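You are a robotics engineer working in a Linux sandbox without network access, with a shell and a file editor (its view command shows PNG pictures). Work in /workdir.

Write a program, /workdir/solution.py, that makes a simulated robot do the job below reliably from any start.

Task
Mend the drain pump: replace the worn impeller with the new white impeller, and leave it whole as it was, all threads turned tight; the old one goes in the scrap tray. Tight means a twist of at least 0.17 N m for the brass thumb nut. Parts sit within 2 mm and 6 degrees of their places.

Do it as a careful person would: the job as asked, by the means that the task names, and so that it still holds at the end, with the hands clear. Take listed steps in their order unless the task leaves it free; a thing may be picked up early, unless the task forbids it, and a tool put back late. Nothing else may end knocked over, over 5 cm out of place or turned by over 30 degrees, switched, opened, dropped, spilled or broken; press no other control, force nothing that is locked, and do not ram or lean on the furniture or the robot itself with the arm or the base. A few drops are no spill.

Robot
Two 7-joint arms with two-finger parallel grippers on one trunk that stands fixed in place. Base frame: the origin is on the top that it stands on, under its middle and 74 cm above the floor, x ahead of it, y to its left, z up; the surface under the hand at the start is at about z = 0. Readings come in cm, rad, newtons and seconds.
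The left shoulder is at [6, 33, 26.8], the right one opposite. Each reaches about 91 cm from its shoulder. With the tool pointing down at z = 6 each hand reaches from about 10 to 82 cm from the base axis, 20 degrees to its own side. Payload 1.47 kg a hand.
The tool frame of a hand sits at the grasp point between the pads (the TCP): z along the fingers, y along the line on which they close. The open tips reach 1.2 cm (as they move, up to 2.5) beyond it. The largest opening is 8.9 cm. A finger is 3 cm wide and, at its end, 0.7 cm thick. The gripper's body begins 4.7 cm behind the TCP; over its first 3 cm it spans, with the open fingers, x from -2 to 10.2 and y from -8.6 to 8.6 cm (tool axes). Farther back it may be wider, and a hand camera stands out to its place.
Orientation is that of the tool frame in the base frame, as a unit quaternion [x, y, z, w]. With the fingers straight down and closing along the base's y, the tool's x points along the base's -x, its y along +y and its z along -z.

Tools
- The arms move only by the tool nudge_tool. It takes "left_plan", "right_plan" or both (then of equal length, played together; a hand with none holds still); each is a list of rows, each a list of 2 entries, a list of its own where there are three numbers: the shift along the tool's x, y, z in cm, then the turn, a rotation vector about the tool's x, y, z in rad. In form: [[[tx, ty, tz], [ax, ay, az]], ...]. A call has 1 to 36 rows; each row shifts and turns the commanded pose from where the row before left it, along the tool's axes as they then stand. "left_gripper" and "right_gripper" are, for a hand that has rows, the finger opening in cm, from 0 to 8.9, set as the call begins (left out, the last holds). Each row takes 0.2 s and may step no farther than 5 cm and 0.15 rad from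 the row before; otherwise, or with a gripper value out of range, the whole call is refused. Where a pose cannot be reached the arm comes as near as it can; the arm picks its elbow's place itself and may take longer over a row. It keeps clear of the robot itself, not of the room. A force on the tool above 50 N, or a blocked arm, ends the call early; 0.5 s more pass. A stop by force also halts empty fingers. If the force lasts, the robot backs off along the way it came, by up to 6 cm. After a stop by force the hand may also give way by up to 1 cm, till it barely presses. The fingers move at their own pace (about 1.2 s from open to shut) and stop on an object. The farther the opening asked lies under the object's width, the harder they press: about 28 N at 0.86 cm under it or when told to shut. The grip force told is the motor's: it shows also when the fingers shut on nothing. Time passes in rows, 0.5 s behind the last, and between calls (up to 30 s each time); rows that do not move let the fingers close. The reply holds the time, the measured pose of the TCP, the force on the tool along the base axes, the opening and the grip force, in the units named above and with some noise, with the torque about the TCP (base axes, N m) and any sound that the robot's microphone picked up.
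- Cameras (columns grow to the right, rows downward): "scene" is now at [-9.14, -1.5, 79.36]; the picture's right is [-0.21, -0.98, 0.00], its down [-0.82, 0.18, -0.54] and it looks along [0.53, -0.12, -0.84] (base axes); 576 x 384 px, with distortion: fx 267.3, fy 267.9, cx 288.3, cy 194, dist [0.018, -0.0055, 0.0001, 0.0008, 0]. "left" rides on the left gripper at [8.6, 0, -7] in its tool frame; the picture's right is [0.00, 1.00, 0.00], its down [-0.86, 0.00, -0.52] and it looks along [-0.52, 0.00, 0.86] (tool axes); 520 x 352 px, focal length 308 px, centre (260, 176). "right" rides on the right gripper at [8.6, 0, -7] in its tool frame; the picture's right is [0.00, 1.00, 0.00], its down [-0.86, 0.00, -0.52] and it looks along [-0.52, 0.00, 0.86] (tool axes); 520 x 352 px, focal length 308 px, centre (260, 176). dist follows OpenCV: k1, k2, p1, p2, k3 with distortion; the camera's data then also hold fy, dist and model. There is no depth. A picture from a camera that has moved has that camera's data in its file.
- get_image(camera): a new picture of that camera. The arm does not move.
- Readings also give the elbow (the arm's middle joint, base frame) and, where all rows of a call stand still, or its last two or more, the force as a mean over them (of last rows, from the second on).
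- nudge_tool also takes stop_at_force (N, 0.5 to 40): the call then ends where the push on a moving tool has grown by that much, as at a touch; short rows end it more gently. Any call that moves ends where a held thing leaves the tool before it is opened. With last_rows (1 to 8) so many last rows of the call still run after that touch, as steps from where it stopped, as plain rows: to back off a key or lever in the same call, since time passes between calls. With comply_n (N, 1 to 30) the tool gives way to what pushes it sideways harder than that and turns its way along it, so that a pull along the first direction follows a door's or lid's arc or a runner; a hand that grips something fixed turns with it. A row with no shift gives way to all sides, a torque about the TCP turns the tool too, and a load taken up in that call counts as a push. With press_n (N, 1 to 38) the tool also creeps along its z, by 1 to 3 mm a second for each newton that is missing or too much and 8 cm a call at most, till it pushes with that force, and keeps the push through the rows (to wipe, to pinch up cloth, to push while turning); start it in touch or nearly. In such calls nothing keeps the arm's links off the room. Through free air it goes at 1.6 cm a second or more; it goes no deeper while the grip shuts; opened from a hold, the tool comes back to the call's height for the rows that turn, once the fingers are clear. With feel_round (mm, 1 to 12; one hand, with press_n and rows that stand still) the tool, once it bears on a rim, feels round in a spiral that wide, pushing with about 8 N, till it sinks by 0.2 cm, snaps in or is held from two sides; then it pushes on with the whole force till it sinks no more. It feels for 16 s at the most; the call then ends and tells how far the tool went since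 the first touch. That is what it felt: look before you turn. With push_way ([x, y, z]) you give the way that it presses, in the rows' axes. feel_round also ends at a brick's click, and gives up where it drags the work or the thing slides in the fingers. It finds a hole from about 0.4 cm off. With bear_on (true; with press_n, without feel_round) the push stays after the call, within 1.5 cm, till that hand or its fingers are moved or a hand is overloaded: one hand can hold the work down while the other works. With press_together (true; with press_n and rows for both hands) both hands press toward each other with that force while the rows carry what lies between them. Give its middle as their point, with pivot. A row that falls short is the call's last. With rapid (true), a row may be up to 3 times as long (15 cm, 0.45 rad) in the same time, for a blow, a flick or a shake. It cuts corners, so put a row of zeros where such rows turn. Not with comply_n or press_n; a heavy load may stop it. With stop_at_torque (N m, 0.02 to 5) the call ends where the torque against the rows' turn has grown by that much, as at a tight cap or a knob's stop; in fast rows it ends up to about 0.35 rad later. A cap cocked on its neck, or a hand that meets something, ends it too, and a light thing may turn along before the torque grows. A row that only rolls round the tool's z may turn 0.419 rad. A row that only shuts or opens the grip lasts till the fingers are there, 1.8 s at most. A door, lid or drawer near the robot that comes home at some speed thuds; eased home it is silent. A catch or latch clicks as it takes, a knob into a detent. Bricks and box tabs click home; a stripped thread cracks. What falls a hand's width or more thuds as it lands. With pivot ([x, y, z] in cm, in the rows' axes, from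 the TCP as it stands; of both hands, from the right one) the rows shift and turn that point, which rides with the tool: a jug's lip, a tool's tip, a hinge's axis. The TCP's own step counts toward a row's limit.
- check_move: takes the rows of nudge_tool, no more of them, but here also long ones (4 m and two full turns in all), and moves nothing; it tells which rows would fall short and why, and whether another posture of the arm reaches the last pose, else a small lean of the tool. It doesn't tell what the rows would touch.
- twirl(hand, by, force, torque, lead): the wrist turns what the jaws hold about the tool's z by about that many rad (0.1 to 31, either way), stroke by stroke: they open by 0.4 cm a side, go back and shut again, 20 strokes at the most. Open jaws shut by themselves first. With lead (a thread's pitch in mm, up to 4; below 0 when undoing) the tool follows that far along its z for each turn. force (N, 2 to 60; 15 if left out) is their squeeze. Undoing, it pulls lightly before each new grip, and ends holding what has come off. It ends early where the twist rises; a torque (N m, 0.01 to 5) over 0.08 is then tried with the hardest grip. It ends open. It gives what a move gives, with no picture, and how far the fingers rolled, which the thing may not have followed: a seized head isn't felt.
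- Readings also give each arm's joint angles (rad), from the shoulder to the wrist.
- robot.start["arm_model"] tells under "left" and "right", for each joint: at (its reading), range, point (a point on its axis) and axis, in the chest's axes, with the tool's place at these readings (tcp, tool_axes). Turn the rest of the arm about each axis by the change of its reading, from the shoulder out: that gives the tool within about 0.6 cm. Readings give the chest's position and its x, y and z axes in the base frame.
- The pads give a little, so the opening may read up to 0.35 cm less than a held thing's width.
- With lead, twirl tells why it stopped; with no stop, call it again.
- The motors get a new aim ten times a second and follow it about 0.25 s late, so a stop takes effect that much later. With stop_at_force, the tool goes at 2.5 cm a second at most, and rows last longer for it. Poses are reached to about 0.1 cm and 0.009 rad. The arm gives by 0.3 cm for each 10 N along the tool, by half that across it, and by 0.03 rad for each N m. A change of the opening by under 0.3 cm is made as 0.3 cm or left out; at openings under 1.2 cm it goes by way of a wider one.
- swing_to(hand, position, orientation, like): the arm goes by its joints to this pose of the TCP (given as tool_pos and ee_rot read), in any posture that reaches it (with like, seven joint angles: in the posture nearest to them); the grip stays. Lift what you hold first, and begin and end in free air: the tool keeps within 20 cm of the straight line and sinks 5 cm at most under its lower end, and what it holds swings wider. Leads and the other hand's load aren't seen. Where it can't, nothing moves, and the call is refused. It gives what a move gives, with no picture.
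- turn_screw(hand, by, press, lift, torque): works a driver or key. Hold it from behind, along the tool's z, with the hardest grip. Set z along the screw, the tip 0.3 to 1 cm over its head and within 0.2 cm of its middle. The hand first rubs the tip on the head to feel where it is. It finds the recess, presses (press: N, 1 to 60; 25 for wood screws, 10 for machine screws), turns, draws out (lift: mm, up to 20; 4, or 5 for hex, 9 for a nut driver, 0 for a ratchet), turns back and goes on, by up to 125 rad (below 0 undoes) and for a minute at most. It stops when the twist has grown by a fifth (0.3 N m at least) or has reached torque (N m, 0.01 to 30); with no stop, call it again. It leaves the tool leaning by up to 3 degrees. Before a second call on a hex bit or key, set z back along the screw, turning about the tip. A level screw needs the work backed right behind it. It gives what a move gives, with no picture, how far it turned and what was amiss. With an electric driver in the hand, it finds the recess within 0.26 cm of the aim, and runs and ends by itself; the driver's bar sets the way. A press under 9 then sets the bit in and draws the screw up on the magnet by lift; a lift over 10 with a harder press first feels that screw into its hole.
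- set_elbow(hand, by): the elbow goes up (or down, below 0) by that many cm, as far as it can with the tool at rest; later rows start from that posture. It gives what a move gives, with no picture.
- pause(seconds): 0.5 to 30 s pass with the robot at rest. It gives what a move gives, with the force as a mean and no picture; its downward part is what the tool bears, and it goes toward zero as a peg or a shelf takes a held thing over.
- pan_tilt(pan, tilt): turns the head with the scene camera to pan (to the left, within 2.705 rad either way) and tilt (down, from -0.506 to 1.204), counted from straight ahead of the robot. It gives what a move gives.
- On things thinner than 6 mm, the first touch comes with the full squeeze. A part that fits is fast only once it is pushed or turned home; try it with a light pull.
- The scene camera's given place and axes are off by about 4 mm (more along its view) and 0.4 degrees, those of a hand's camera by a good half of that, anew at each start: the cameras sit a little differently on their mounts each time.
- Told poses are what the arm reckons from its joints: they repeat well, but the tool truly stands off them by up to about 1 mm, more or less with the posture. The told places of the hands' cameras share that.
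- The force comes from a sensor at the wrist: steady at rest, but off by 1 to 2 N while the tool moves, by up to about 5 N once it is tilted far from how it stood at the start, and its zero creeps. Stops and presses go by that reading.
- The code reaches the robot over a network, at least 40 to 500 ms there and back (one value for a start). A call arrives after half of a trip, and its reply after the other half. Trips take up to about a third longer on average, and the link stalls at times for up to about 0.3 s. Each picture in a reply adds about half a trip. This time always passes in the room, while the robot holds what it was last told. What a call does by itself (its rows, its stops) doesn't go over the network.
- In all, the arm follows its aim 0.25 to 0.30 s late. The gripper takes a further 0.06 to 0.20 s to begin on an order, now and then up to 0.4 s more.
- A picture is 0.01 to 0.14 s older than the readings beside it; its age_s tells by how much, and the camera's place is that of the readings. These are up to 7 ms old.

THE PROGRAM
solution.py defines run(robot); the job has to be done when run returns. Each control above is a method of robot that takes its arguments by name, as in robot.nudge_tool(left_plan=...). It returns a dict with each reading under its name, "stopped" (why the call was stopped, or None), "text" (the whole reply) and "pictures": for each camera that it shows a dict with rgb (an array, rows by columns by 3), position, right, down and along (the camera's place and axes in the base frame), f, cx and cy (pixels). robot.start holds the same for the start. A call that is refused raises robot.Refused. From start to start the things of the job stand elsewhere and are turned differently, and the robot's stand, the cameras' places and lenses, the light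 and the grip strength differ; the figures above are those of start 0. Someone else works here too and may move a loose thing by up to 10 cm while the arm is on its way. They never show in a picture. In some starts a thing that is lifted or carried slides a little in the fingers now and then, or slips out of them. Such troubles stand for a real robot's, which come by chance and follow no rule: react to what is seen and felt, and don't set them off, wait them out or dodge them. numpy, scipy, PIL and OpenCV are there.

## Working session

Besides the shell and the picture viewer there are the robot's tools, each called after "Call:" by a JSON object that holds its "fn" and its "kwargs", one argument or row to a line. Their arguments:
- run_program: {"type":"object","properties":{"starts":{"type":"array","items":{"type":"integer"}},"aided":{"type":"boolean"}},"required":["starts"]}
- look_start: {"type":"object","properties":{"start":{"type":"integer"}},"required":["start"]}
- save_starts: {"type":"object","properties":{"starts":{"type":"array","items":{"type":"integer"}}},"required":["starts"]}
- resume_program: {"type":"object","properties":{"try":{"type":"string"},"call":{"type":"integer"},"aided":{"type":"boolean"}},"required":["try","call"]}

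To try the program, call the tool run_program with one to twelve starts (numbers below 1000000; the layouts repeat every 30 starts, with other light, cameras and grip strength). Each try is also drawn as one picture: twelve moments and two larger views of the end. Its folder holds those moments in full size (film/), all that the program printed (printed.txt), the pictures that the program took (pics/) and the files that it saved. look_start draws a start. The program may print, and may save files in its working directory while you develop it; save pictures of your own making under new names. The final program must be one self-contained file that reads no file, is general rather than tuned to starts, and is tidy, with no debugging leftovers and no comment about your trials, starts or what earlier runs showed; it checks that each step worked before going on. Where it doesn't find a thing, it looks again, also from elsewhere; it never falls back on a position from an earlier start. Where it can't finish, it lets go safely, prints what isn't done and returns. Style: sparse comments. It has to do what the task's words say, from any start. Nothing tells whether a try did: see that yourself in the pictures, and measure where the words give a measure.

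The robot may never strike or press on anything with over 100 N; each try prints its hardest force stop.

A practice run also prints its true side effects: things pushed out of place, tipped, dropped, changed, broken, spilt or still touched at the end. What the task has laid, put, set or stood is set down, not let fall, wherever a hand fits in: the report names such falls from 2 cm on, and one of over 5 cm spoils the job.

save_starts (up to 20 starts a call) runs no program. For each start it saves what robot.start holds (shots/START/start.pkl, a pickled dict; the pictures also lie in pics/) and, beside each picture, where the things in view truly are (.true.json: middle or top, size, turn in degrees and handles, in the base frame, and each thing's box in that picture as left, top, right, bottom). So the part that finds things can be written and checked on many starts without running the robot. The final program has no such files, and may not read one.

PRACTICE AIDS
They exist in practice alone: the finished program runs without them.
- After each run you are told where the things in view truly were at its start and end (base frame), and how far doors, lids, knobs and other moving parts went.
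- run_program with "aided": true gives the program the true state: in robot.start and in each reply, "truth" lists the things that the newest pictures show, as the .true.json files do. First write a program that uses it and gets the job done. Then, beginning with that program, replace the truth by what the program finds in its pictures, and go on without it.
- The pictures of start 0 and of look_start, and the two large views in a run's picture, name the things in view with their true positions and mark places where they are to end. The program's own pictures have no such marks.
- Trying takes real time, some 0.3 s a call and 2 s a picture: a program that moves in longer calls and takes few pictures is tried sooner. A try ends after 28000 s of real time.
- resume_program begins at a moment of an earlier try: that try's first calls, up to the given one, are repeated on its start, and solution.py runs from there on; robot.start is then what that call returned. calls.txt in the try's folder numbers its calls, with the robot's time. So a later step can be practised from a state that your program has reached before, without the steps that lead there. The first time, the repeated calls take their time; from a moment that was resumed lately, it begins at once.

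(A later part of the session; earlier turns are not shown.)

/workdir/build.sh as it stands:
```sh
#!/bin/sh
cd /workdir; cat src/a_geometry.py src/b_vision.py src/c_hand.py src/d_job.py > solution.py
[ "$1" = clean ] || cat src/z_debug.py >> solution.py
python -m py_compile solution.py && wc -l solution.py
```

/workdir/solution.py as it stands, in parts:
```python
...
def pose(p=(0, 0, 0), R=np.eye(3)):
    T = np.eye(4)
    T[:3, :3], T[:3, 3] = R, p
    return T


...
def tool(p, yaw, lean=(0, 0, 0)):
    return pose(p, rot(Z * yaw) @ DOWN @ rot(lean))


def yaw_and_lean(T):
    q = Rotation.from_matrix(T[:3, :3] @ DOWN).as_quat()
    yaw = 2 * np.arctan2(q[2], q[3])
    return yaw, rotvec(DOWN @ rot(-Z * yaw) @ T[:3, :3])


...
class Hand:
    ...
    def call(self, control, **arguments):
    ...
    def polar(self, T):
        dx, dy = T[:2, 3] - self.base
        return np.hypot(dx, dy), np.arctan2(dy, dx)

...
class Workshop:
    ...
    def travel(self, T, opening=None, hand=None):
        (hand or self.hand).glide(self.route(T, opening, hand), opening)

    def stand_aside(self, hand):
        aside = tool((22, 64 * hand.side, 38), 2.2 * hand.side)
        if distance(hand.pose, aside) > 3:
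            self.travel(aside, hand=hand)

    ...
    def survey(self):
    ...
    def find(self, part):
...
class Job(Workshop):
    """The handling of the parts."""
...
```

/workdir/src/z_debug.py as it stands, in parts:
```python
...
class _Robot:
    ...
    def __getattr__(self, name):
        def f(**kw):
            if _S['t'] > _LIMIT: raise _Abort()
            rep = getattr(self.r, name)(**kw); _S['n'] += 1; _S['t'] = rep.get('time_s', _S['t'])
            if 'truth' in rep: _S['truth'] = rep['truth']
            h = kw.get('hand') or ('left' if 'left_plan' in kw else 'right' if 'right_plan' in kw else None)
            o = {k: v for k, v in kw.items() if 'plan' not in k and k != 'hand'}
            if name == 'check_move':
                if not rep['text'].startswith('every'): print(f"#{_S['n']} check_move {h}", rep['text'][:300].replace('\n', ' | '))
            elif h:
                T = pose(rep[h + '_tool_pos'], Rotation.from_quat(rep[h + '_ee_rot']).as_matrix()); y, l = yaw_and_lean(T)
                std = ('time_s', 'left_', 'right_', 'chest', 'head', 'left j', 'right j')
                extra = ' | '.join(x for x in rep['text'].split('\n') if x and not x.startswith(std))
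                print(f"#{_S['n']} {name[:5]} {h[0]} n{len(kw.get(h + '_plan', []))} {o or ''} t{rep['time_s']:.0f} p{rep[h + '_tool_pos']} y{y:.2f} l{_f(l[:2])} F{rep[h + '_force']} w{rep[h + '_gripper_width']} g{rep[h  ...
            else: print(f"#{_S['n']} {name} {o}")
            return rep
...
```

```bash
cd /workdir && grep -n -B62 'does not go on' runs/028_start53/trace.txt | head -75 | grep -v 'get_image\|refine' | cut -c1-240; grep -n -B14 -A32 'passed its limit' runs/028_start55/trace.txt | grep -v 'get_image' | cut -c1-260
```

```text
391-#193 nudge r n10 {'stop_at_force': 30} t776 p[31.84, 9.94, 19.99] y-0.00 l[-0.0, -0.0] F[-0.1, 0.0, 0.0] w3.01 g27.9 j7 -2.033 
396-   held True [-0.03, -0.01, 4.38] [-0.004, -0.006, 0.003] [31.88, 9.95, 15.61] yaw -0.1 tilt 0.4 [([31.8, 10.0, 17.8], -90.0, 0, [15.6, 20.0])]
397-#195 nudge r n1  t777 p[31.88, 9.98, 18.97] y-0.00 l[-0.0, 0.01] F[0.0, -0.2, 0.1] w3.01 g27.9 j7 -2.033 
398-#196 nudge r n15 {'stop_at_force': 8} t781 p[31.85, 10.01, 16.06] y-0.00 l[0.0, 0.0] F[-0.1, -0.6, 1.3] w3.01 g28.2 j7 -2.002 stopped in row 15 (right hand): the force on the tool changed by as much as was asked; the commanded pose now 
399-#197 nudge r n10 {'stop_at_force': 30} t784 p[31.82, 9.96, 19.97] y-0.00 l[-0.0, 0.0] F[-0.3, -0.3, 0.5] w3.01 g27.9 j7 -2.033 
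404-   held True [-0.04, -0.01, 4.38] [-0.004, -0.009, 0.003] [31.84, 9.96, 15.59] yaw -0.1 tilt 0.3 [([31.8, 10.0, 17.8], -90.0, 0, [15.5, 20.0])]
405-#199 nudge r n2  t785 p[31.91, 9.98, 18.95] y-0.00 l[-0.0, 0.01] F[-0.3, -0.3, 0.4] w3.01 g27.8 j7 -2.033 
406-#200 nudge r n15 {'stop_at_force': 8} t789 p[31.9, 10.01, 16.06] y-0.00 l[-0.0, 0.01] F[-0.2, -0.3, 1.5] w3.01 g27.3 j7 -2.011 stopped in row 15 (right hand): the force on the tool changed by as much as was asked; the commanded pose now
407-#201 nudge r n10 {'stop_at_force': 30} t792 p[31.95, 9.96, 20.0] y-0.00 l[-0.0, 0.01] F[-0.1, -0.2, 0.0] w3.01 g27.3 j7 -2.042 
412-   held True [-0.04, -0.01, 4.38] [-0.004, -0.014, 0.003] [31.96, 9.97, 15.62] yaw 0.1 tilt 0.3 [([31.9, 10.0, 17.8], -90.0, 0, [15.6, 20.0])]
413-#203 nudge r n2  t793 p[31.86, 9.9, 18.95] y-0.00 l[-0.01, 0.02] F[-0.2, 0.0, -0.1] w3.01 g27.8 j7 -2.047 
414-#204 nudge r n15 {'stop_at_force': 8} t797 p[31.79, 9.95, 16.05] y-0.01 l[-0.0, 0.01] F[0.7, 0.5, 1.2] w3.01 g27.8 j7 -2.004 stopped in row 15 (right hand): the force on the tool changed by as much as was asked; the commanded pose now l
415-#205 nudge r n10 {'stop_at_force': 30} t800 p[31.86, 9.9, 19.96] y-0.01 l[-0.0, 0.01] F[-0.2, 0.0, -0.1] w3.01 g28.3 j7 -2.035 
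420-   held True [-0.05, -0.01, 4.38] [-0.004, -0.017, 0.003] [31.88, 9.9, 15.58] yaw -0.1 tilt 0.6 [([31.8, 9.9, 17.8], -90.0, 1, [15.5, 20.0])]
421-#207 nudge r n2  t801 p[31.85, 10.05, 18.91] y0.00 l[-0.0, 0.02] F[0.1, -0.3, 0.0] w3.01 g28.3 j7 -2.039 
422-#208 nudge r n15 {'stop_at_force': 8} t805 p[31.75, 10.06, 16.21] y-0.00 l[-0.0, 0.02] F[0.0, -0.9, 1.2] w3.01 g28.3 j7 -2.016 stopped in row 15 (right hand): the force on the tool changed by as much as was asked; the commanded pose now
423-#209 nudge r n10 {'stop_at_force': 30} t808 p[31.82, 10.03, 20.03] y-0.00 l[-0.01, 0.02] F[0.1, -0.4, 0.0] w3.01 g28.0 j7 -2.044 
428-   held True [-0.05, -0.01, 4.38] [-0.004, -0.017, 0.004] [31.78, 10.05, 15.65] yaw -0.0 tilt 0.2 [([31.8, 10.1, 17.8], -90.0, 0, [15.6, 20.0])]
429-#211 nudge r n2  t809 p[31.89, 9.97, 19.05] y-0.00 l[-0.01, 0.02] F[-0.8, 2.2, 0.4] w3.01 g27.8 j7 -2.044 
430-#212 nudge r n15 {'stop_at_force': 8} t813 p[31.85, 9.9, 16.01] y-0.00 l[-0.01, 0.02] F[0.4, 3.8, -0.7] w3.01 g28.1 j7 -2.019 stopped in row 15 (right hand): the force on the tool changed by as much as was asked; the commanded pose now 
431-#213 nudge r n10 {'stop_at_force': 30} t816 p[31.8, 9.82, 20.17] y-0.00 l[-0.0, 0.02] F[-0.2, -0.1, 0.2] w3.01 g28.3 j7 -2.047 
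432-== park lid t816
433-#215 nudge r n8  t820 p[29.84, -10.22, 11.6] y-0.00 l[0.0, 0.01] F[-1.1, 0.2, 0.4] w3.01 g28.1 j7 -2.522 
438-   held True [-0.05, -0.0, 4.38] [-0.003, -0.017, 0.003] [29.84, -10.24, 7.22] yaw 0.1 tilt 0.5 [([29.9, -10.2, 9.4], -90.0, 0, [7.2, 11.7])]
439-== set_down lid t820
440-#217 nudge r n4  t822 p[30.01, -9.95, 5.63] y-0.01 l[-0.0, 0.02] F[0.1, 0.0, 0.6] w3.01 g27.8 j7 -2.466 
445-   held True [-0.04, -0.0, 4.38] [-0.002, -0.016, 0.003] [29.98, -9.93, 1.25] yaw -0.2 tilt 0.1 [([30.0, -9.9, 3.4], -90.0, 0, [1.2, 5.6])]
446-#219 nudge r n10 {'stop_at_force': 4} t825 p[30.06, -9.91, 4.39] y-0.01 l[-0.0, 0.02] F[-0.3, 0.1, 1.1] w3.01 g27.6 j7 -2.44 stopped in row 9 (right hand): the force on the tool changed by as much as was asked; the commanded pose now li
447-#220 nudge r n1 {'right_gripper': 4.21} t826 p[30.06, -9.91, 4.38] y-0.01 l[-0.0, 0.02] F[-0.2, 0.2, 0.6] w4.19 g0.0 j7 -2.44 
448-#221 nudge r n7 {'stop_at_force': 15} t829 p[30.19, -9.9, 10.45] y-0.01 l[-0.0, 0.01] F[-0.1, -0.1, 0.7] w4.19 g0.1 j7 -2.515 
451-   recognised lid [30.09, -9.84, 0.01] yaw -0.1 tilt 0.0 [([30.0, -9.9, 2.2], -90.0, 0, [0.0, 4.4])]
452-   now [30.09, -9.84, 0.01] yaw -0.1 tilt 0.0 [([30.0, -9.9, 2.2], -90.0, 0, [0.0, 4.4])]
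453:!! fit: the lid does not go on [([30.0, -9.9, 2.2], -90.0, 0, [0.0, 4.4])]
454:Trying again: the lid does not go on.
345-     refine 0.64 [36.68, 9.93, 10.5] yaw 179.8 tilt 0.4 moved [0.0, -0.01, 0.0]
346-     refine 0.66 [36.68, 9.87, 10.56] yaw 179.7 tilt 1.1 moved [0.0, -0.06, 0.06]
347-     refine 0.66 [36.68, 9.87, 10.56] yaw 179.7 tilt 1.0 moved [0.0, -0.06, 0.06]
348-   held True [-0.13, 0.01, 2.78] [-0.005, -0.001, 1.569] [36.68, 9.93, 10.5] yaw 179.8 tilt 0.4 [([36.7, 9.9, 11.8], -90.0, 1, [10.6, 12.9])]
349-#175 nudge l n2  t705 p[36.73, 9.78, 11.76] y1.57 l[0.0, 0.0] F[0.0, -0.3, -0.1] w4.21 g26.8 j7 -0.929 
350-#176 nudge l n11 {'stop_at_force': 8} t708 p[36.78, 9.88, 10.45] y1.57 l[0.0, 0.0] F[0.9, -0.2, -2.2] w4.21 g27.2 j7 -0.93 stopped in row 8 (left hand): the force on the tool changed by as much as was asked; the commanded pose now lies on the row's line, a
351-#177 nudge l n8 {'stop_at_force': 20} t710 p[36.8, 9.9, 10.01] y1.57 l[0.0, 0.0] F[-0.4, 2.1, 0.8] w4.21 g27.4 j7 -0.93 stopped in row 8 (left hand): the force on the tool changed by as much as was asked; the commanded pose now lies on the row's line, as f
352-#178 nudge l n1 {'left_gripper': 5.41} t711 p[36.79, 9.8, 10.0] y1.57 l[0.0, 0.0] F[-0.1, -0.4, -0.4] w5.4 g0.1 j7 -0.927 
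353-== push_home white impeller t711
354-#179 nudge l n6 {'stop_at_force': 15} t714 p[36.77, 9.8, 15.08] y1.57 l[-0.0, 0.0] F[-0.5, 0.0, 0.0] w5.4 g0.0 j7 -0.935 
355-#180 nudge l n1 {'left_gripper': 0.0} t716 p[36.68, 9.85, 13.49] y1.57 l[-0.01, 0.0] F[-0.1, 0.1, -0.2] w0.0 g21.1 j7 -0.935 
356-#181 nudge l n1 {'left_gripper': 0.0} t716 p[36.68, 9.84, 13.49] y1.57 l[-0.01, 0.0] F[-0.2, 0.2, -0.1] w0.0 g22.3 j7 -0.935 
357-#182 nudge l n13 {'stop_at_force': 6} t719 p[36.7, 9.91, 12.2] y1.57 l[-0.01, 0.0] F[0.0, -0.4, 0.4] w0.0 g22.7 j7 -0.935 stopped in row 10 (left hand): the force on the tool changed by as much as was asked; the commanded pose now lies on the row's line, a
358:#183 nudge l n15 {'press_n': 38} t721 p[36.77, 9.86, 11.67] y1.57 l[-0.01, -0.0] F[-0.4, 0.7, 1.0] w0.0 g23.2 j7 -0.937 stops so far: 1, the hardest at 50 N | stopped in row 5 (left hand): the force on the tool passed its limit at 50 N (the readings are fr
359-#184 nudge l n4  t722 p[36.77, 9.87, 14.66] y1.57 l[-0.0, 0.0] F[0.3, -0.2, -0.2] w0.0 g22.9 j7 -0.937 stops so far: 1, the hardest at 50 N
360-#185 nudge l n1 {'left_gripper': 5.4} t724 p[36.79, 9.86, 14.69] y1.57 l[-0.0, 0.0] F[0.2, -0.2, -0.1] w5.36 g0.1 j7 -0.937 stops so far: 1, the hardest at 50 N
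361-#186 nudge l n7 {'stop_at_force': 15} t727 p[36.79, 9.87, 20.68] y1.57 l[-0.0, 0.0] F[-0.1, -0.1, -0.1] w5.36 g0.0 j7 -0.939 stops so far: 1, the hardest at 50 N
362-== check_seat white impeller t727
364-     refine 0.82 [36.8, 9.92, 6.85] yaw -179.8 tilt 0.1 moved [0.07, -0.02, 0.05]
365-   now [36.73, 9.94, 6.8] yaw 179.8 tilt 0.0 [([36.8, 10.0, 8.0], -90.0, 0, [6.8, 9.1])]
366-== fetch housing t727
367-   grip left [51.7, 43.99, 6.03] [2.83, -0.0, 0.0, -0.0] 4.4 cpu 0.1
368-#189 nudge l n13 {'left_gripper': 5.6000000000000005} t731 p[51.65, 44.03, 11.99] y2.83 l[-0.0, 0.0] F[-0.1, 0.1, 0.3] w5.69 g0.0 j7 -0.607 stops so far: 1, the hardest at 50 N
370-     refine 0.69 [51.39, 44.05, 0.02] yaw -17.6 tilt 0.1 moved [-0.32, 0.06, -0.0]
371-   recognised housing [51.39, 44.05, 0.02] yaw -17.6 tilt 0.1 [([50.0, 44.6, 2.6], -108.0, 0, [0.0, 5.2])]
372-#191 nudge l n2  t733 p[51.39, 44.08, 9.07] y2.83 l[-0.0, 0.0] F[0.0, -0.1, -0.2] w5.69 g0.1 j7 -0.634 stops so far: 1, the hardest at 50 N
373-#192 nudge l n8 {'stop_at_force': 6} t735 p[51.36, 44.09, 5.96] y2.83 l[0.01, -0.0] F[-0.1, 0.0, -0.2] w5.69 g0.1 j7 -0.653 stops so far: 1, the hardest at 50 N
375-     refine 0.61 [51.4, 44.04, 0.0] yaw -17.7 tilt 0.0 moved [0.01, -0.01, -0.02]
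376-   recognised housing [51.4, 44.04, 0.0] yaw -17.7 tilt 0.0 [([50.0, 44.6, 2.6], -108.0, 0, [0.0, 5.2])]
377-#194 nudge l n1 {'left_gripper': 0.0} t737 p[51.38, 44.11, 6.02] y2.83 l[0.0, -0.0] F[0.2, -0.1, 0.0] w4.39 g27.5 j7 -0.653 stops so far: 1, the hardest at 50 N
378-#195 nudge l n5 {'stop_at_force': 40} t740 p[51.33, 44.02, 9.98] y2.83 l[0.0, -0.0] F[0.1, 0.0, -0.6] w4.39 g27.1 j7 -0.611 stops so far: 1, the hardest at 50 N
380-     refine 0.59 [51.35, 44.02, 3.96] yaw -17.6 tilt 0.2 moved [-0.03, -0.01, 0.0]
381-     refine 0.60 [51.37, 44.01, 4.03] yaw -17.7 tilt 0.1 moved [-0.01, -0.02, 0.07]
382-     refine 0.60 [51.36, 44.01, 4.01] yaw -17.7 tilt 0.1 moved [0.06, -0.04, 0.05]
383-   held True [0.02, 0.02, 6.02] [0.004, 0.006, -3.14] [51.35, 44.02, 3.96] yaw -17.6 tilt 0.2 [([49.9, 44.6, 6.6], -107.0, 0, [4.0, 9.2])]
384-== fit housing t740
385-#197 nudge l n16  t744 p[36.68, 9.87, 21.97] y3.14 l[0.01, -0.0] F[0.3, -0.1, -0.4] w4.39 g27.1 j7 0.628 stops so far: 1, the hardest at 50 N
387-     refine 0.41 [36.75, 9.87, 15.95] yaw -0.2 tilt 0.2 moved [0.07, -0.02, -0.01]
388-     refine 0.59 [36.83, 9.89, 15.97] yaw 0.3 tilt 1.9 moved [0.15, 0.01, 0.02]
389-     refine 0.60 [36.83, 9.89, 15.98] yaw 0.3 tilt 1.9 moved [0.04, 0.01, -0.02]
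390-   held True [0.17, 0.01, 6.0] [-0.058, 0.005, -3.13] [36.83, 9.89, 15.97] yaw 0.3 tilt 1.9 [([35.4, 9.9, 18.5], -90.0, 2, [15.7, 21.3])]
```

```bash
cd /workdir && sed -n '345,391p;455,500p' runs/028_start53/trace.txt | grep -v 'get_image\|refine' | cut -c1-210; for s in 30 32 37 39 45 50 55 56 59; do awk '/== fit lid/{f=1} f&&/stop_at_force.: 8/{print; exit}' runs/028_start$s/trace.txt | cut -c1-150; awk '/== fit lid/{f=1} f&&/held/{print; exit}' runs/028_start$s/trace.txt | cut -c1-70; done
```

```text
   held True [-0.02, -0.02, 6.04] [-0.005, -0.006, -0.003] [50.04, -34.0, 4.01] yaw -89.5 tilt 0.6 [([50.0, -32.5, 6.6], -180.0, 0, [4.0, 9.3])]
== fit housing t734
#173 nudge r n19  t739 p[31.69, 10.04, 22.01] y0.01 l[-0.0, 0.0] F[0.1, 0.2, -0.1] w4.4 g27.1 j7 -2.053 
   held True [-0.02, -0.02, 6.04] [-0.005, -0.006, -0.002] [31.69, 10.02, 15.97] yaw 0.2 tilt 0.3 [([30.2, 10.1, 18.6], -90.0, 0, [15.9, 21.2])]
#175 nudge r n2  t741 p[31.85, 10.01, 20.66] y0.01 l[-0.01, 0.01] F[0.2, 0.0, 0.5] w4.4 g27.7 j7 -2.051 
#176 nudge r n33 {'stop_at_force': 8} t748 p[31.82, 10.06, 12.83] y0.01 l[-0.0, 0.0] F[0.0, -0.2, 1.3] w4.4 g26.6 j7 -1.984 stopped in row 33 (right hand): the force on the tool changed by as much as was asked;
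#177 nudge r n1 {'right_gripper': 5.6000000000000005} t750 p[31.81, 10.06, 12.82] y0.01 l[-0.0, 0.01] F[-0.1, -0.1, 0.7] w5.6 g0.1 j7 -1.984 
#178 nudge r n6 {'stop_at_force': 15} t753 p[31.85, 9.98, 18.81] y0.01 l[-0.0, 0.0] F[0.1, 0.0, 0.6] w5.6 g0.0 j7 -2.039 
== check_seat housing t753
   now [31.84, 10.0, 6.8] yaw 0.0 tilt 0.0 [([30.3, 10.1, 9.4], -90.0, 0, [6.8, 12.0])]
== fetch lid t753
   grip right [28.16, -9.92, 4.35] [-0.0, -0.0, -0.0, 0.0] 3.05 cpu 0.1
#181 nudge r n8 {'right_gripper': 4.25} t756 p[28.08, -9.92, 10.29] y-0.00 l[-0.0, 0.0] F[0.1, -0.4, 0.8] w4.29 g0.1 j7 -2.501 
   recognised lid [28.11, -9.9, 0.02] yaw 0.1 tilt 0.0 [([28.1, -9.9, 2.2], -90.0, 0, [0.0, 4.4])]
#183 nudge r n2  t758 p[28.08, -9.97, 7.31] y-0.00 l[-0.0, 0.0] F[-0.2, -0.2, 0.7] w4.29 g0.1 j7 -2.468 
#184 nudge r n8 {'stop_at_force': 6} t760 p[28.1, -9.95, 4.38] y-0.00 l[-0.0, -0.0] F[0.3, -0.1, 0.9] w4.29 g0.1 j7 -2.419 
   recognised lid [28.12, -9.91, 0.02] yaw -0.1 tilt 0.1 [([28.1, -9.9, 2.2], -90.0, 0, [0.0, 4.4])]
#186 nudge r n1 {'right_gripper': 0.0} t762 p[28.11, -9.94, 4.4] y-0.00 l[-0.0, -0.0] F[0.2, -0.3, 1.0] w3.01 g28.0 j7 -2.419 
#187 nudge r n4 {'stop_at_force': 40} t764 p[28.09, -9.93, 8.47] y-0.00 l[-0.0, -0.0] F[0.3, -0.1, 0.5] w3.01 g27.9 j7 -2.477 
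   held True [-0.01, -0.01, 4.38] [-0.004, -0.001, 0.003] [28.12, -9.92, 4.09] yaw -0.1 tilt 0.3 [([28.1, -9.9, 6.2], -90.0, 0, [4.0, 8.4])]
== fit lid t764
#189 nudge r n10  t768 p[31.84, 9.96, 20.52] y-0.00 l[-0.0, -0.0] F[-0.2, 0.0, 0.4] w3.01 g28.5 j7 -2.039 
   held True [-0.01, -0.01, 4.38] [-0.004, -0.001, 0.003] [31.86, 9.97, 16.14] yaw 0.0 tilt 0.2 [([31.9, 10.0, 18.3], -90.0, 0, [16.1, 20.5])]
#191 nudge r n2  t769 p[31.85, 9.94, 18.96] y-0.00 l[-0.0, -0.0] F[-0.2, -0.2, 0.5] w3.01 g27.8 j7 -2.028 
#192 nudge r n15 {'stop_at_force': 8} t773 p[31.86, 9.99, 16.06] y-0.00 l[-0.0, -0.0] F[-0.3, -0.3, 1.5] w3.01 g27.8 j7 -2.002 stopped in row 15 (right hand): the force on the tool changed by as much as was ask
#193 nudge r n10 {'stop_at_force': 30} t776 p[31.84, 9.94, 19.99] y-0.00 l[-0.0, -0.0] F[-0.1, 0.0, 0.0] w3.01 g27.9 j7 -2.033 
#223 nudge r n1 {'right_gripper': 5.390000000000001} t831 p[30.16, -9.92, 10.4] y-0.01 l[-0.0, 0.02] F[-0.3, -0.1, 0.7] w5.41 g0.1 j7 -2.515 
#224 nudge r n6 {'stop_at_force': 15} t834 p[30.23, -10.01, 16.44] y-0.01 l[-0.0, 0.02] F[-0.2, 0.0, 0.5] w5.41 g0.2 j7 -2.536 
== fetch lid t834
   grip right [30.09, -9.85, 4.34] [-0.0, -0.0, -0.0, 0.0] 3.05 cpu 0.1
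#226 nudge r n2 {'right_gripper': 4.25} t835 p[30.04, -9.94, 10.38] y0.00 l[0.0, 0.01] F[-0.2, 0.0, 0.2] w4.29 g0.0 j7 -2.503 
   recognised lid [30.01, -9.94, 0.01] yaw -0.1 tilt 0.0 [([30.0, -9.9, 2.2], -90.0, 0, [0.0, 4.4])]
#228 nudge r n2  t837 p[30.03, -9.87, 7.36] y-0.01 l[0.0, 0.0] F[-0.3, -0.4, 0.6] w4.29 g0.2 j7 -2.466 
#229 nudge r n8 {'stop_at_force': 6} t839 p[30.06, -9.84, 4.25] y-0.01 l[0.0, 0.0] F[0.0, 0.0, 0.7] w4.29 g0.0 j7 -2.41 
   recognised lid [30.03, -9.88, 0.01] yaw -0.1 tilt 0.0 [([30.0, -9.9, 2.2], -90.0, 0, [0.0, 4.4])]
#231 nudge r n1 {'right_gripper': 0.0} t841 p[30.03, -9.84, 4.27] y-0.01 l[-0.0, -0.01] F[-0.1, 0.1, 1.3] w3.01 g27.8 j7 -2.402 
#232 nudge r n4 {'stop_at_force': 40} t844 p[29.97, -9.86, 8.32] y-0.00 l[-0.0, -0.01] F[0.2, 0.1, 0.7] w3.01 g27.9 j7 -2.468 
   held True [0.03, -0.0, 4.26] [-0.001, 0.003, 0.002] [29.96, -9.86, 4.06] yaw -0.1 tilt 0.2 [([30.0, -9.8, 6.3], -90.0, 0, [4.1, 8.5])]
== fit lid t844
#234 nudge r n10  t847 p[31.91, 10.04, 20.3] y-0.00 l[-0.0, -0.01] F[-0.4, 0.0, 0.2] w3.01 g27.8 j7 -2.026 
   held True [0.04, -0.0, 4.26] [0.0, 0.003, 0.003] [31.9, 10.04, 16.04] yaw -0.1 tilt 0.2 [([31.9, 10.0, 18.2], -90.0, 0, [16.0, 20.4])]
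#236 nudge r n2  t848 p[31.91, 10.03, 18.83] y-0.01 l[-0.0, -0.01] F[0.0, -0.2, 0.4] w3.01 g27.3 j7 -2.016 
#237 nudge r n15 {'stop_at_force': 8} t852 p[31.91, 10.07, 15.67] y-0.00 l[-0.0, -0.01] F[-0.2, -0.1, 0.8] w3.01 g27.7 j7 -1.99 stopped in row 15 (right hand): the force on the tool changed by as much as was as
#238 nudge r n1 {'right_gripper': 4.21} t854 p[31.91, 10.07, 15.67] y-0.00 l[-0.0, -0.01] F[0.0, 0.1, 0.8] w4.19 g0.2 j7 -1.99 
#239 nudge r n7 {'stop_at_force': 15} t857 p[31.92, 10.01, 21.74] y-0.01 l[-0.0, -0.01] F[-0.5, 0.1, 0.5] w4.19 g0.0 j7 -2.037 
== check_seat lid t857
   now [31.84, 10.0, 11.4] yaw 0.0 tilt 0.0 [([31.9, 10.1, 13.6], -90.0, 0, [11.4, 15.8])]
== fetch first thumb nut t857
   grip right [20.07, 0.03, 2.82] [0.0, -0.0, 0.0, 0.0] 2.5 cpu 0.2
#242 nudge r n8 {'right_gripper': 3.7} t860 p[20.09, -0.09, 8.79] y0.00 l[0.0, 0.0] F[-0.3, -0.3, 0.8] w3.68 g0.1 j7 -2.1 
   recognised first thumb nut [20.07, -0.07, -0.0] yaw 90.2 tilt 0.0 [([20.0, 0.0, 0.8], 111.0, 0, [0.0, 1.5]), ([17.9, 8.1, 0.8], -57.0, 0, [0.0, 1.5])]
#244 nudge r n2  t861 p[20.07, 0.01, 5.85] y0.00 l[-0.01, -0.0] F[-0.3, 0.2, 0.8] w3.68 g0.0 j7 -2.016 
#245 nudge r n8 {'stop_at_force': 6} t864 p[20.07, -0.07, 2.84] y0.00 l[-0.01, -0.0] F[-0.1, -0.2, 0.6] w3.68 g0.0 j7 -1.874 
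   recognised first thumb nut [20.05, 0.04, 0.0] yaw 90.2 tilt 0.0 [([20.0, 0.0, 0.8], 111.0, 0, [0.0, 1.5]), ([17.9, 8.1, 0.8], -57.0, 0, [0.0, 1.5])]
#190 nudge r n15 {'stop_at_force': 8} t733 p[36.87, -10.07, 15.86] y3.14 l[0.01, 0.01] F[-2.2, -1.2, 6.3] w3.0 g28.1 j7 0.581 
   held True [0.03, 0.01, 4.45] [-0.003, -0.01, 3.14] [36.81, -10.07, 
#199 nudge l n15 {'stop_at_force': 8} t796 p[31.88, -10.0, 15.75] y3.15 l[-0.0, 0.0] F[0.3, -0.3, 0.4] w3.0 g28.0 j7 1.091 stopped in row 15 (left han
   held True [-0.04, 0.05, 4.35] [-0.008, -0.0, 3.138] [31.72, -10.0, 
#233 nudge r n15 {'stop_at_force': 8} t1053 p[31.91, -4.93, 15.65] y3.13 l[0.0, -0.0] F[-0.4, 0.2, -0.1] w3.0 g28.4 j7 0.73 stopped in row 15 (right h
   held True [0.02, 0.01, 4.29] [-0.0, 0.002, -3.14] [31.86, -5.01, 16
#190 nudge r n15 {'stop_at_force': 8} t786 p[36.86, 0.03, 15.7] y0.01 l[-0.0, 0.0] F[0.4, 0.0, 0.5] w3.0 g27.8 j7 -2.321 stopped in row 15 (right hand
   held True [0.03, -0.01, 4.32] [-0.003, -0.001, -0.004] [36.71, -0.0
#214 nudge r n15 {'stop_at_force': 8} t731 p[21.85, 0.0, 15.72] y3.14 l[0.0, 0.0] F[-0.1, -1.0, 0.6] w3.01 g28.0 j7 0.253 stopped in row 15 (right han
   held True [0.04, 0.02, 4.3] [0.003, 0.007, -3.141] [21.67, 0.1, 15.
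#196 nudge l n15 {'stop_at_force': 8} t785 p[31.74, -5.09, 16.07] y3.13 l[-0.01, 0.0] F[-0.4, 0.0, -0.6] w3.01 g27.3 j7 0.949 stopped in row 15 (left 
   held True [0.04, -0.0, 4.39] [0.005, -0.003, -3.137] [31.69, -5.07,
#216 nudge l n15 {'stop_at_force': 8} t777 p[36.71, 9.9, 16.09] y3.14 l[-0.0, 0.01] F[0.4, -0.1, -0.9] w2.99 g28.3 j7 0.623 stops so far: 1, the harde
   held True [0.02, -0.01, 4.31] [-0.008, 0.011, 3.141] [36.79, 9.94, 
#187 nudge r n15 {'stop_at_force': 8} t728 p[36.79, -4.83, 15.76] y3.15 l[0.0, -0.0] F[-0.1, 0.5, 0.9] w3.0 g27.5 j7 1.318 stopped in row 15 (right ha
   held True [-0.0, 0.01, 4.32] [-0.007, 0.004, -3.14] [36.78, -5.0, 1
#256 nudge l n15 {'stop_at_force': 8} t794 p[36.67, 0.04, 15.66] y3.14 l[-0.0, -0.0] F[-0.3, -0.2, 0.8] w3.01 g27.9 j7 0.82 stopped in row 15 (left ha
   held True [0.1, -0.0, 4.27] [0.002, -0.003, -3.138] [36.75, 0.18, 1
```

```bash
cd /workdir && sed -i "s/ j7 {rep\[h + '_joint angles'\]\[6\]} / j{_f(rep[h + '_joint angles'], 1)} /" src/z_debug.py && ./build.sh && cat >> solution.py <<'EOF'
def _run(robot):
    job = Job(robot); job.survey()
    for k in range(2):
        try: job.find(job.new)
        except Mishap as e:
            print('!!', e); h = job.hand
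            T = tool(h.pose[:3, 3] - Z * 2, yaw_and_lean(h.pose)[0] - 0.3)
            try: job.travel(T)
            except Mishap as e: print('!!', e)
        h = job.hand; job.stand_aside(h)
        like = list(h.joints); like[0] += like[2]; like[2] = like[4] = 0
        print(h.joints, like)
        h.call('swing_to', hand=h.name, position=h.pose[:3, 3].tolist(), orientation=Rotation.from_matrix(h.pose[:3, :3]).as_quat().tolist(), like=like)
    for p in ((40, 10, 20), (60, 0, 10), (22, -20, 25), (20, 14, 10), (50, -40, 10)):
        job.travel(tool(p, job.hand.polar(pose(p))[1] + job.hand.side * job.dice.uniform(1, 5)))
EOF
```

```text
1568 solution.py
```

Call:
{"fn": "run_program", "kwargs": {
  "starts": [48,32],
  "aided": true
}}

```text
start 48: the program ran to its end; ended at 108 s after 35 calls; force stops 1, the hardest at 72 N; side effects: pump leaflet is still touched; picture: runs/029_start48/film.png
truly, at the start (base frame, cm): white impeller middle [21.6, 13.3, 1.2], turned 48.0 degrees; pump housing middle [30.3, 5.0, 9.4], turned -90.0 degrees; inlet lid middle [31.8, 5.0, 13.6], turned -90.0 degrees; brass thumb nut middle [31.8, 10.4, 13.5], turned -90.0 degrees; brass thumb nut middle [31.8, -0.4, 13.5], turned -90.0 degrees; scrap tray inside top [24.0, -23.7, 0.3], turned -80.0 degrees; leaflet middle [53.5, 14.1, 13.3], turned -99.0 degrees; scrap tray middle [24.0, -23.7, 1.4], turned -80.0 degrees
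truly, at the end (base frame, cm): white impeller middle [21.6, 13.3, 1.2], turned 48.0 degrees; pump housing middle [30.3, 5.0, 9.4], turned -90.0 degrees; inlet lid middle [31.8, 5.0, 13.6], turned -90.0 degrees; brass thumb nut middle [31.8, 10.4, 13.5], turned -90.0 degrees; brass thumb nut middle [31.8, -0.4, 13.5], turned -90.0 degrees; scrap tray inside top [24.0, -23.7, 0.3], turned -80.0 degrees; leaflet middle [57.1, 14.0, 14.8], turned -97.0 degrees
                                ~~~~^^^^^^^^^^^^^^^
  File "solution.py", line 1583, in _run
    job.travel(tool(p, job.hand.polar(pose(p))[1] + job.hand.side * job.dice.uniform(1, 5)))
    ~~~~~~~~~~^^^^^^^^^^^^^^^^^^^^^^^^^^^^^^^^^^^^^^^^^^^^^^^^^^^^^^^^^^^^^^^^^^^^^^^^^^^^^^
  File "solution.py", line 910, in travel
    (hand or self.hand).glide(self.route(T, opening, hand), opening)
    ~~~~~~~~~~~~~~~~~~~~~~~~~^^^^^^^^^^^^^^^^^^^^^^^^^^^^^^^^^^^^^^^
  File "solution.py", line 1547, in _g
    return _glide(self, path, opening)
  File "solution.py", line 739, in glide
    raise Mishap(f'the {self.name} arm did not get to its goal')
<run_path>.Mishap: the right arm did not get to its goal


cpu 7

start 32: the program ran to its end; ended at 234 s after 87 calls; force stops 1, the hardest at 50 N; side effects: none; picture: runs/029_start32/film.png
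truly, at the start (base frame, cm): white impeller middle [22.6, 33.6, 1.2], turned 84.0 degrees; pump housing middle [30.3, -10.0, 9.4], turned -90.0 degrees; inlet lid middle [31.8, -10.0, 13.6], turned -90.0 degrees; brass thumb nut middle [31.8, -4.6, 13.5], turned -90.0 degrees; brass thumb nut middle [31.8, -15.4, 13.5], turned -90.0 degrees; scrap tray inside top [26.3, -41.7, 0.3], turned -70.0 degrees; leaflet middle [53.0, -0.5, 13.3], turned -86.0 degrees
truly, at the end (base frame, cm): white impeller middle [22.6, 33.6, 1.2], turned 84.0 degrees; pump housing middle [30.3, -10.0, 9.4], turned -90.0 degrees; inlet lid middle [31.8, -10.0, 13.6], turned -90.0 degrees; brass thumb nut middle [31.8, -4.6, 13.5], turned -90.0 degrees; brass thumb nut middle [31.8, -15.4, 13.5], turned -90.0 degrees; scrap tray inside top [26.3, -41.7, 0.3], turned -70.0 degrees; leaflet middle [54.3, -0.4, 13.3], turned -88.0 degrees; scrap tray middle [26.3, -41.7, 1.4], turned -70.0 degrees
                                 ~~~~^^^^^^^^^^^^^^^
  File "solution.py", line 1583, in _run
    job.travel(tool(p, job.hand.polar(pose(p))[1] + job.hand.side * job.dice.uniform(1, 5)))
    ~~~~~~~~~~^^^^^^^^^^^^^^^^^^^^^^^^^^^^^^^^^^^^^^^^^^^^^^^^^^^^^^^^^^^^^^^^^^^^^^^^^^^^^^
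  File "solution.py", line 910, in travel
    (hand or self.hand).glide(self.route(T, opening, hand), opening)
    ~~~~~~~~~~~~~~~~~~~~~~~~~^^^^^^^^^^^^^^^^^^^^^^^^^^^^^^^^^^^^^^^
  File "solution.py", line 1547, in _g
    return _glide(self, path, opening)
  File "solution.py", line 739, in glide
    raise Mishap(f'the {self.name} arm did not get to its goal')
<run_path>.Mishap: the left arm did not get to its goal


cpu 29
```

```bash
cd /workdir && for s in 48 32; do grep -v 'get_image\|adjust\|pan_tilt' runs/029_start$s/trace.txt | sed 's/F\[[^]]*\] w[^ ]* g[^ ]*//; s/{.right_gripper.: 7.0}//; s/{.left_gripper.: 7.0}//; s/ l\[[^]]*\]//; s/{.position.*}//' | cut -c1-200 | head -48; done
```

```text
== survey  t0
#1 nudge l n17  t4 p[21.99, 63.97, 37.97] y2.20  j[0.3, -0.9, -0.8, 2.0, -0.6, 1.8, -1.4] 
#2 nudge r n20  t9 p[21.91, -64.03, 37.95] y4.08  j[0.1, -0.7, -0.8, 2.0, -0.5, 1.7, -1.6] 
== calibrate  t11
#5 nudge r n25  t18 p[32.37, 4.42, 22.58] y0.35  j[1.2, -0.0, -0.3, 2.1, -0.0, 1.1, -2.5] 
#7 nudge r n12  t22 p[32.47, 4.36, 23.1] y-1.14  j[1.2, -0.0, -0.2, 2.1, -0.0, 1.1, -1.0] 
#9 nudge r n12  t26 p[32.41, 4.38, 23.11] y3.64  j[1.1, -0.0, -0.1, 2.1, -0.0, 1.1, 0.5] 
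#11 nudge r n12  t29 p[32.39, 4.37, 23.07] y2.14  j[1.0, -0.0, -0.1, 2.1, -0.0, 1.1, 2.0] 
== find white impeller t29
#13 nudge r n24  t38 p[22.03, -64.0, 38.12] y4.08  j[0.8, -1.3, -0.7, 1.9, -0.9, 2.2, -1.0] 
   clues white impeller [[22.0, 12.5, 0.8], [3.5, -6.0, 0.8], [10.5, -0.5, 0.8]] [([21.6, 13.3, 1.2], 48.0, 0, [0.0, 2.3])] cpu 0.0
#16 nudge r n29  t46 p[22.02, 12.49, 21.96] y0.63  j[3.0, -0.8, -1.4, 1.9, -0.8, 1.4, -1.9] 
#18 nudge r n14  t50 p[22.18, 12.47, 17.01] y-0.67  j[3.1, -0.7, -1.6, 2.0, -0.8, 1.2, -0.7] right hand out of reach, approached as far as the arm can: row 12 (row 12: joint 1 at its end (1 is at the 
!! find: the right arm did not get to its goal [([21.6, 13.3, 1.2], 48.0, 0, [0.0, 2.3])]
!! the right arm did not get to its goal
#19 nudge r n7  t53 p[22.32, 12.5, 16.89] y-0.97  j[3.1, -0.7, -1.6, 2.0, -0.8, 1.2, -0.4] right hand out of reach, approached as far as the arm can: row 7 (row 7: joint 1 at its end (1 is at the shou
#20 nudge r n29  t60 p[22.01, -64.08, 37.75] y4.09  j[1.0, -1.4, -0.6, 1.9, -1.0, 2.4, -0.9] 
[0.979, -1.422, -0.649, 1.874, -1.007, 2.351, -0.918] [0.32999999999999996, -1.422, 0, 1.874, 0, 2.351, -0.918]
#21 swing r n0  t63 p[22.01, -64.04, 37.74] y4.09  j[0.0, -0.7, -0.7, 2.0, -0.4, 1.7, -1.6] 
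== find white impeller t63
   clues white impeller [[22.0, 12.5, 0.8], [3.5, -6.0, 0.8], [10.5, -0.5, 0.8]] [([21.6, 13.3, 1.2], 48.0, 0, [0.0, 2.3])] cpu 0.0
#24 nudge r n29  t72 p[21.99, 12.51, 21.83] y0.63  j[1.2, 0.1, -0.0, 2.0, -0.0, 1.1, -2.5] 
#26 nudge r n14  t76 p[21.93, 12.52, 12.96] y-0.87  j[1.3, 0.2, -0.1, 2.1, 0.0, 0.8, -1.1] 
#28 nudge r n16  t81 p[21.99, 9.41, 21.78] y3.89  j[1.2, -0.0, -0.0, 2.1, -0.0, 1.1, 0.5] 
#30 nudge r n14  t85 p[22.09, 12.54, 14.01] y2.41  j[1.3, 0.2, -0.1, 2.1, 0.0, 0.9, 1.9] 
   clues white impeller [[21.5, 13.5, 0.8]] [([21.6, 13.3, 1.2], 48.0, 0, [0.0, 2.3])] cpu 0.1
   identify white impeller True [21.61, 13.36, 0.0] yaw 47.8 tilt 0.0 False [([21.6, 13.3, 1.2], 48.0, 0, [0.0, 2.3])] cpu 2.5
#32 nudge r n30  t95 p[21.94, -64.1, 37.76] y4.08  j[0.9, -1.3, -0.7, 1.9, -0.9, 2.2, -1.0] 
[0.855, -1.326, -0.719, 1.892, -0.941, 2.234, -0.993] [0.136, -1.326, 0, 1.892, 0, 2.234, -0.993]
#33 swing r n0  t98 p[21.93, -64.06, 37.66] y4.08  j[-0.1, -0.6, -0.7, 2.0, -0.4, 1.6, -1.6] 
#34 nudge r n27  t104 p[40.18, 9.89, 19.9] y3.64  j[0.4, 0.3, 0.6, 1.8, -0.2, 1.1, 0.5] 
#35 nudge r n17  t108 p[61.08, -0.0, 22.12] y-1.53  j[0.1, 0.7, 0.6, 1.3, -0.4, 1.3, -0.9] stops so far: 1, the hardest at 72 N | stopped in row 16 (right hand): the force on the tool passed its limit
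Traceback (most recent call last):
  File "solution.py", line 1560, in run
    with contextlib.redirect_stdout(buf): _run(_Robot(robot))
                                          ~~~~^^^^^^^^^^^^^^^
  File "solution.py", line 1583, in _run
    job.travel(tool(p, job.hand.polar(pose(p))[1] + job.hand.side * job.dice.uniform(1, 5)))
    ~~~~~~~~~~^^^^^^^^^^^^^^^^^^^^^^^^^^^^^^^^^^^^^^^^^^^^^^^^^^^^^^^^^^^^^^^^^^^^^^^^^^^^^^
  File "solution.py", line 910, in travel
    (hand or self.hand).glide(self.route(T, opening, hand), opening)
    ~~~~~~~~~~~~~~~~~~~~~~~~~^^^^^^^^^^^^^^^^^^^^^^^^^^^^^^^^^^^^^^^
  File "solution.py", line 1547, in _g
    return _glide(self, path, opening)
  File "solution.py", line 739, in glide
    raise Mishap(f'the {self.name} arm did not get to its goal')
<run_path>.Mishap: the right arm did not get to its goal
== survey  t0
#1 nudge l n22  t6 p[21.9, 64.0, 37.9] y2.20  j[-0.7, -0.4, -0.3, 2.0, -0.1, 1.6, -1.9] 
#2 nudge r n17  t10 p[21.95, -63.99, 37.93] y4.08  j[0.2, -0.8, -0.8, 2.0, -0.6, 1.8, -1.5] 
== calibrate  t12
#5 nudge l n27  t19 p[32.93, -9.7, 22.93] y-0.41  j[0.3, 0.2, 0.7, 1.9, -0.1, 1.1, -2.5] 
#7 nudge l n12  t23 p[32.82, -9.67, 22.99] y1.09  j[0.4, 0.1, 0.6, 1.9, -0.1, 1.1, -1.0] 
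#9 nudge l n12  t28 p[32.82, -9.65, 23.0] y2.59  j[0.5, 0.1, 0.5, 1.9, -0.1, 1.1, 0.5] 
#11 nudge l n12  t32 p[32.82, -9.64, 23.06] y4.09  j[0.6, 0.1, 0.4, 1.9, -0.1, 1.1, 2.0] 
== find white impeller t32
#13 nudge l n26  t41 p[21.94, 64.04, 37.88] y2.20  j[0.5, -1.0, -0.8, 1.9, -0.7, 1.9, -1.3] 
   clues white impeller [[23.5, 34.0, 0.8], [42.5, -9.0, 0.8], [42.5, -14.5, 0.8]] [([22.6, 33.6, 1.2], 84.0, 0, [0.0, 2.3])] cpu 0.0
#16 nudge l n14  t47 p[29.5, 34.02, 12.75] y0.64  j[1.0, -1.2, -1.0, 2.9, -0.9, 1.4, -1.8] 
#18 nudge l n11  t51 p[35.54, 31.06, 12.74] y2.03  j[1.0, -0.8, -1.0, 2.7, -0.7, 1.0, -0.5] 
#20 nudge l n13  t56 p[35.53, 34.06, 12.78] y3.63  j[0.7, -0.6, -0.7, 2.8, -0.5, 0.9, 0.8] 
#22 nudge l n12  t60 p[32.51, 34.08, 12.72] y-1.14  j[0.3, -0.6, -0.4, 2.9, -0.3, 0.9, 2.2] 
   clues white impeller [[22.5, 33.0, 0.8], [29.5, 56.0, 0.8], [43.5, 56.0, 0.8], [26.0, 56.0, 0.8]] [([22.6, 33.6, 1.2], 84.0, 0, [0.0, 2.3])] cpu 0.1
   identify white impeller True [22.65, 33.59, 0.0] yaw 173.8 tilt 0.0 False [([22.6, 33.6, 1.2], 84.0, 0, [0.0, 2.3])] cpu 2.4
#24 nudge l n23  t69 p[21.91, 63.97, 38.05] y2.19  j[0.7, -1.2, -0.8, 1.9, -0.9, 2.1, -1.1] 
[0.714, -1.199, -0.775, 1.906, -0.855, 2.103, -1.108] [-0.061000000000000054, -1.199, 0, 1.906, 0, 2.103, -1.108]
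#25 swing l n0  t71 p[21.91, 63.94, 38.03] y2.19  j[-0.3, -0.5, -0.6, 2.0, -0.3, 1.6, -1.7] 
== find white impeller t71
   clues white impeller [[42.5, -9.0, 0.8], [42.5, -14.5, 0.8]] [([22.6, 33.6, 1.2], 84.0, 0, [0.0, 2.3])] cpu 0.0
#28 nudge l n27  t80 p[42.85, -8.95, 13.05] y-0.25  j[0.8, 0.4, 0.0, 1.8, -0.0, 0.9, -2.5] 
#30 nudge l n14  t85 p[42.48, -8.96, 20.12] y1.24  j[1.0, 0.3, -0.1, 1.7, 0.0, 1.1, -1.1] 
#32 nudge l n15  t90 p[39.47, -9.01, 12.88] y2.70  j[1.1, 0.3, -0.3, 1.9, 0.1, 0.9, 0.4] 
#34 nudge l n15  t95 p[42.55, -9.01, 20.06] y4.25  j[1.3, 0.3, -0.5, 1.7, 0.2, 1.1, 1.8] 
   clues white impeller [[45.0, -15.5, 0.8], [44.5, -12.0, 0.8], [44.0, -4.0, 0.8], [43.5, 4.0, 0.8]] [([22.6, 33.6, 1.2], 84.0, 0, [0.0, 2.3])] cpu 0.1
   identify white impeller False [22.65, 33.59, 0.0] yaw 173.8 tilt 0.0 False [([22.6, 33.6, 1.2], 84.0, 0, [0.0, 2.3])] cpu 2.1
   identify white impeller False [22.65, 33.59, 0.0] yaw 173.8 tilt 0.0 False [([22.6, 33.6, 1.2], 84.0, 0, [0.0, 2.3])] cpu 2.2
#36 nudge l n5  t102 p[42.54, -14.54, 17.88] y4.18  j[1.3, 0.5, -0.4, 1.5, 0.2, 1.1, 1.8] 
#38 nudge l n14  t107 p[39.44, -14.44, 12.75] y2.64  j[1.1, 0.5, -0.2, 1.7, 0.1, 1.0, 0.4] 
#40 nudge l n14  t111 p[42.44, -14.49, 17.74] y1.18  j[0.9, 0.5, 0.0, 1.6, -0.0, 1.1, -1.0] 
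#42 nudge l n13  t116 p[42.41, -14.44, 12.79] y-0.32  j[0.7, 0.5, 0.2, 1.6, -0.1, 1.0, -2.5] 
   clues white impeller [[45.0, -18.0, 0.8], [45.0, -14.5, 0.8], [44.5, -11.0, 0.8], [44.0, -5.0, 0.8]] [([22.6, 33.6, 1.2], 84.0, 0, [0.0, 2.3])] cpu 0.1
   identify white impeller False [22.65, 33.59, 0.0] yaw 173.8 tilt 0.0 False [([22.6, 33.6, 1.2], 84.0, 0, [0.0, 2.3])] cpu 2.1
   identify white impeller False [22.65, 33.59, 0.0] yaw 173.8 tilt 0.0 False [([22.6, 33.6, 1.2], 84.0, 0, [0.0, 2.3])] cpu 2.3
#44 nudge l n5  t123 p[36.72, -9.93, 24.94] y-0.35  j[0.7, 0.2, 0.3, 1.8, -0.1, 1.2, -2.5] 
#46 nudge l n12  t128 p[36.81, -9.96, 25.0] y1.15  j[0.8, 0.2, 0.2, 1.8, -0.0, 1.2, -1.0] 
#48 nudge l n12  t132 p[36.81, -10.0, 24.95] y2.65  j[0.9, 0.2, 0.1, 1.8, -0.0, 1.2, 0.5] 
#50 nudge l n12  t136 p[36.81, -10.01, 25.01] y4.14  j[0.9, 0.2, 0.0, 1.8, -0.0, 1.2, 2.0] 
   clues white impeller [[44.5, -8.5, 0.8], [45.0, -19.5, 0.8], [44.5, -12.0, 0.8], [43.5, 5.0, 0.8]] [([22.6, 33.6, 1.2], 84.0, 0, [0.0, 2.3])] cpu 0.1
#52 nudge l n7  t140 p[41.95, -19.55, 13.43] y4.13  j[1.0, 0.7, -0.0, 1.4, 0.0, 1.1, 1.9] 
#54 nudge l n16  t144 p[42.02, -19.44, 12.88] y2.63  j[0.8, 0.7, 0.2, 1.4, -0.1, 1.1, 0.5] 
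#56 nudge l n16  t150 p[41.96, -16.43, 15.56] y1.16  j[0.6, 0.6, 0.5, 1.5, -0.3, 1.1, -0.9] 
#58 nudge l n15  t155 p[44.89, -19.43, 15.54] y-0.34  j[0.5, 0.8, 0.7, 1.2, -0.5, 1.3, -2.3] 
   clues white impeller [[45.0, -20.0, 0.8], [45.0, -16.5, 0.8], [44.0, -4.0, 0.8], [44.5, -12.5, 0.8]] [([22.6, 33.6, 1.2], 84.0, 0, [0.0, 2.3])] cpu 0.1
   identify white impeller False [22.65, 33.59, 0.0] yaw 173.8 tilt 0.0 False [([22.6, 33.6, 1.2], 84.0, 0, [0.0, 2.3])] cpu 2.2
   identify white impeller False [22.65, 33.59, 0.0] yaw 173.8 tilt 0.0 False [([22.6, 33.6, 1.2], 84.0, 0, [0.0, 2.3])] cpu 2.1
```

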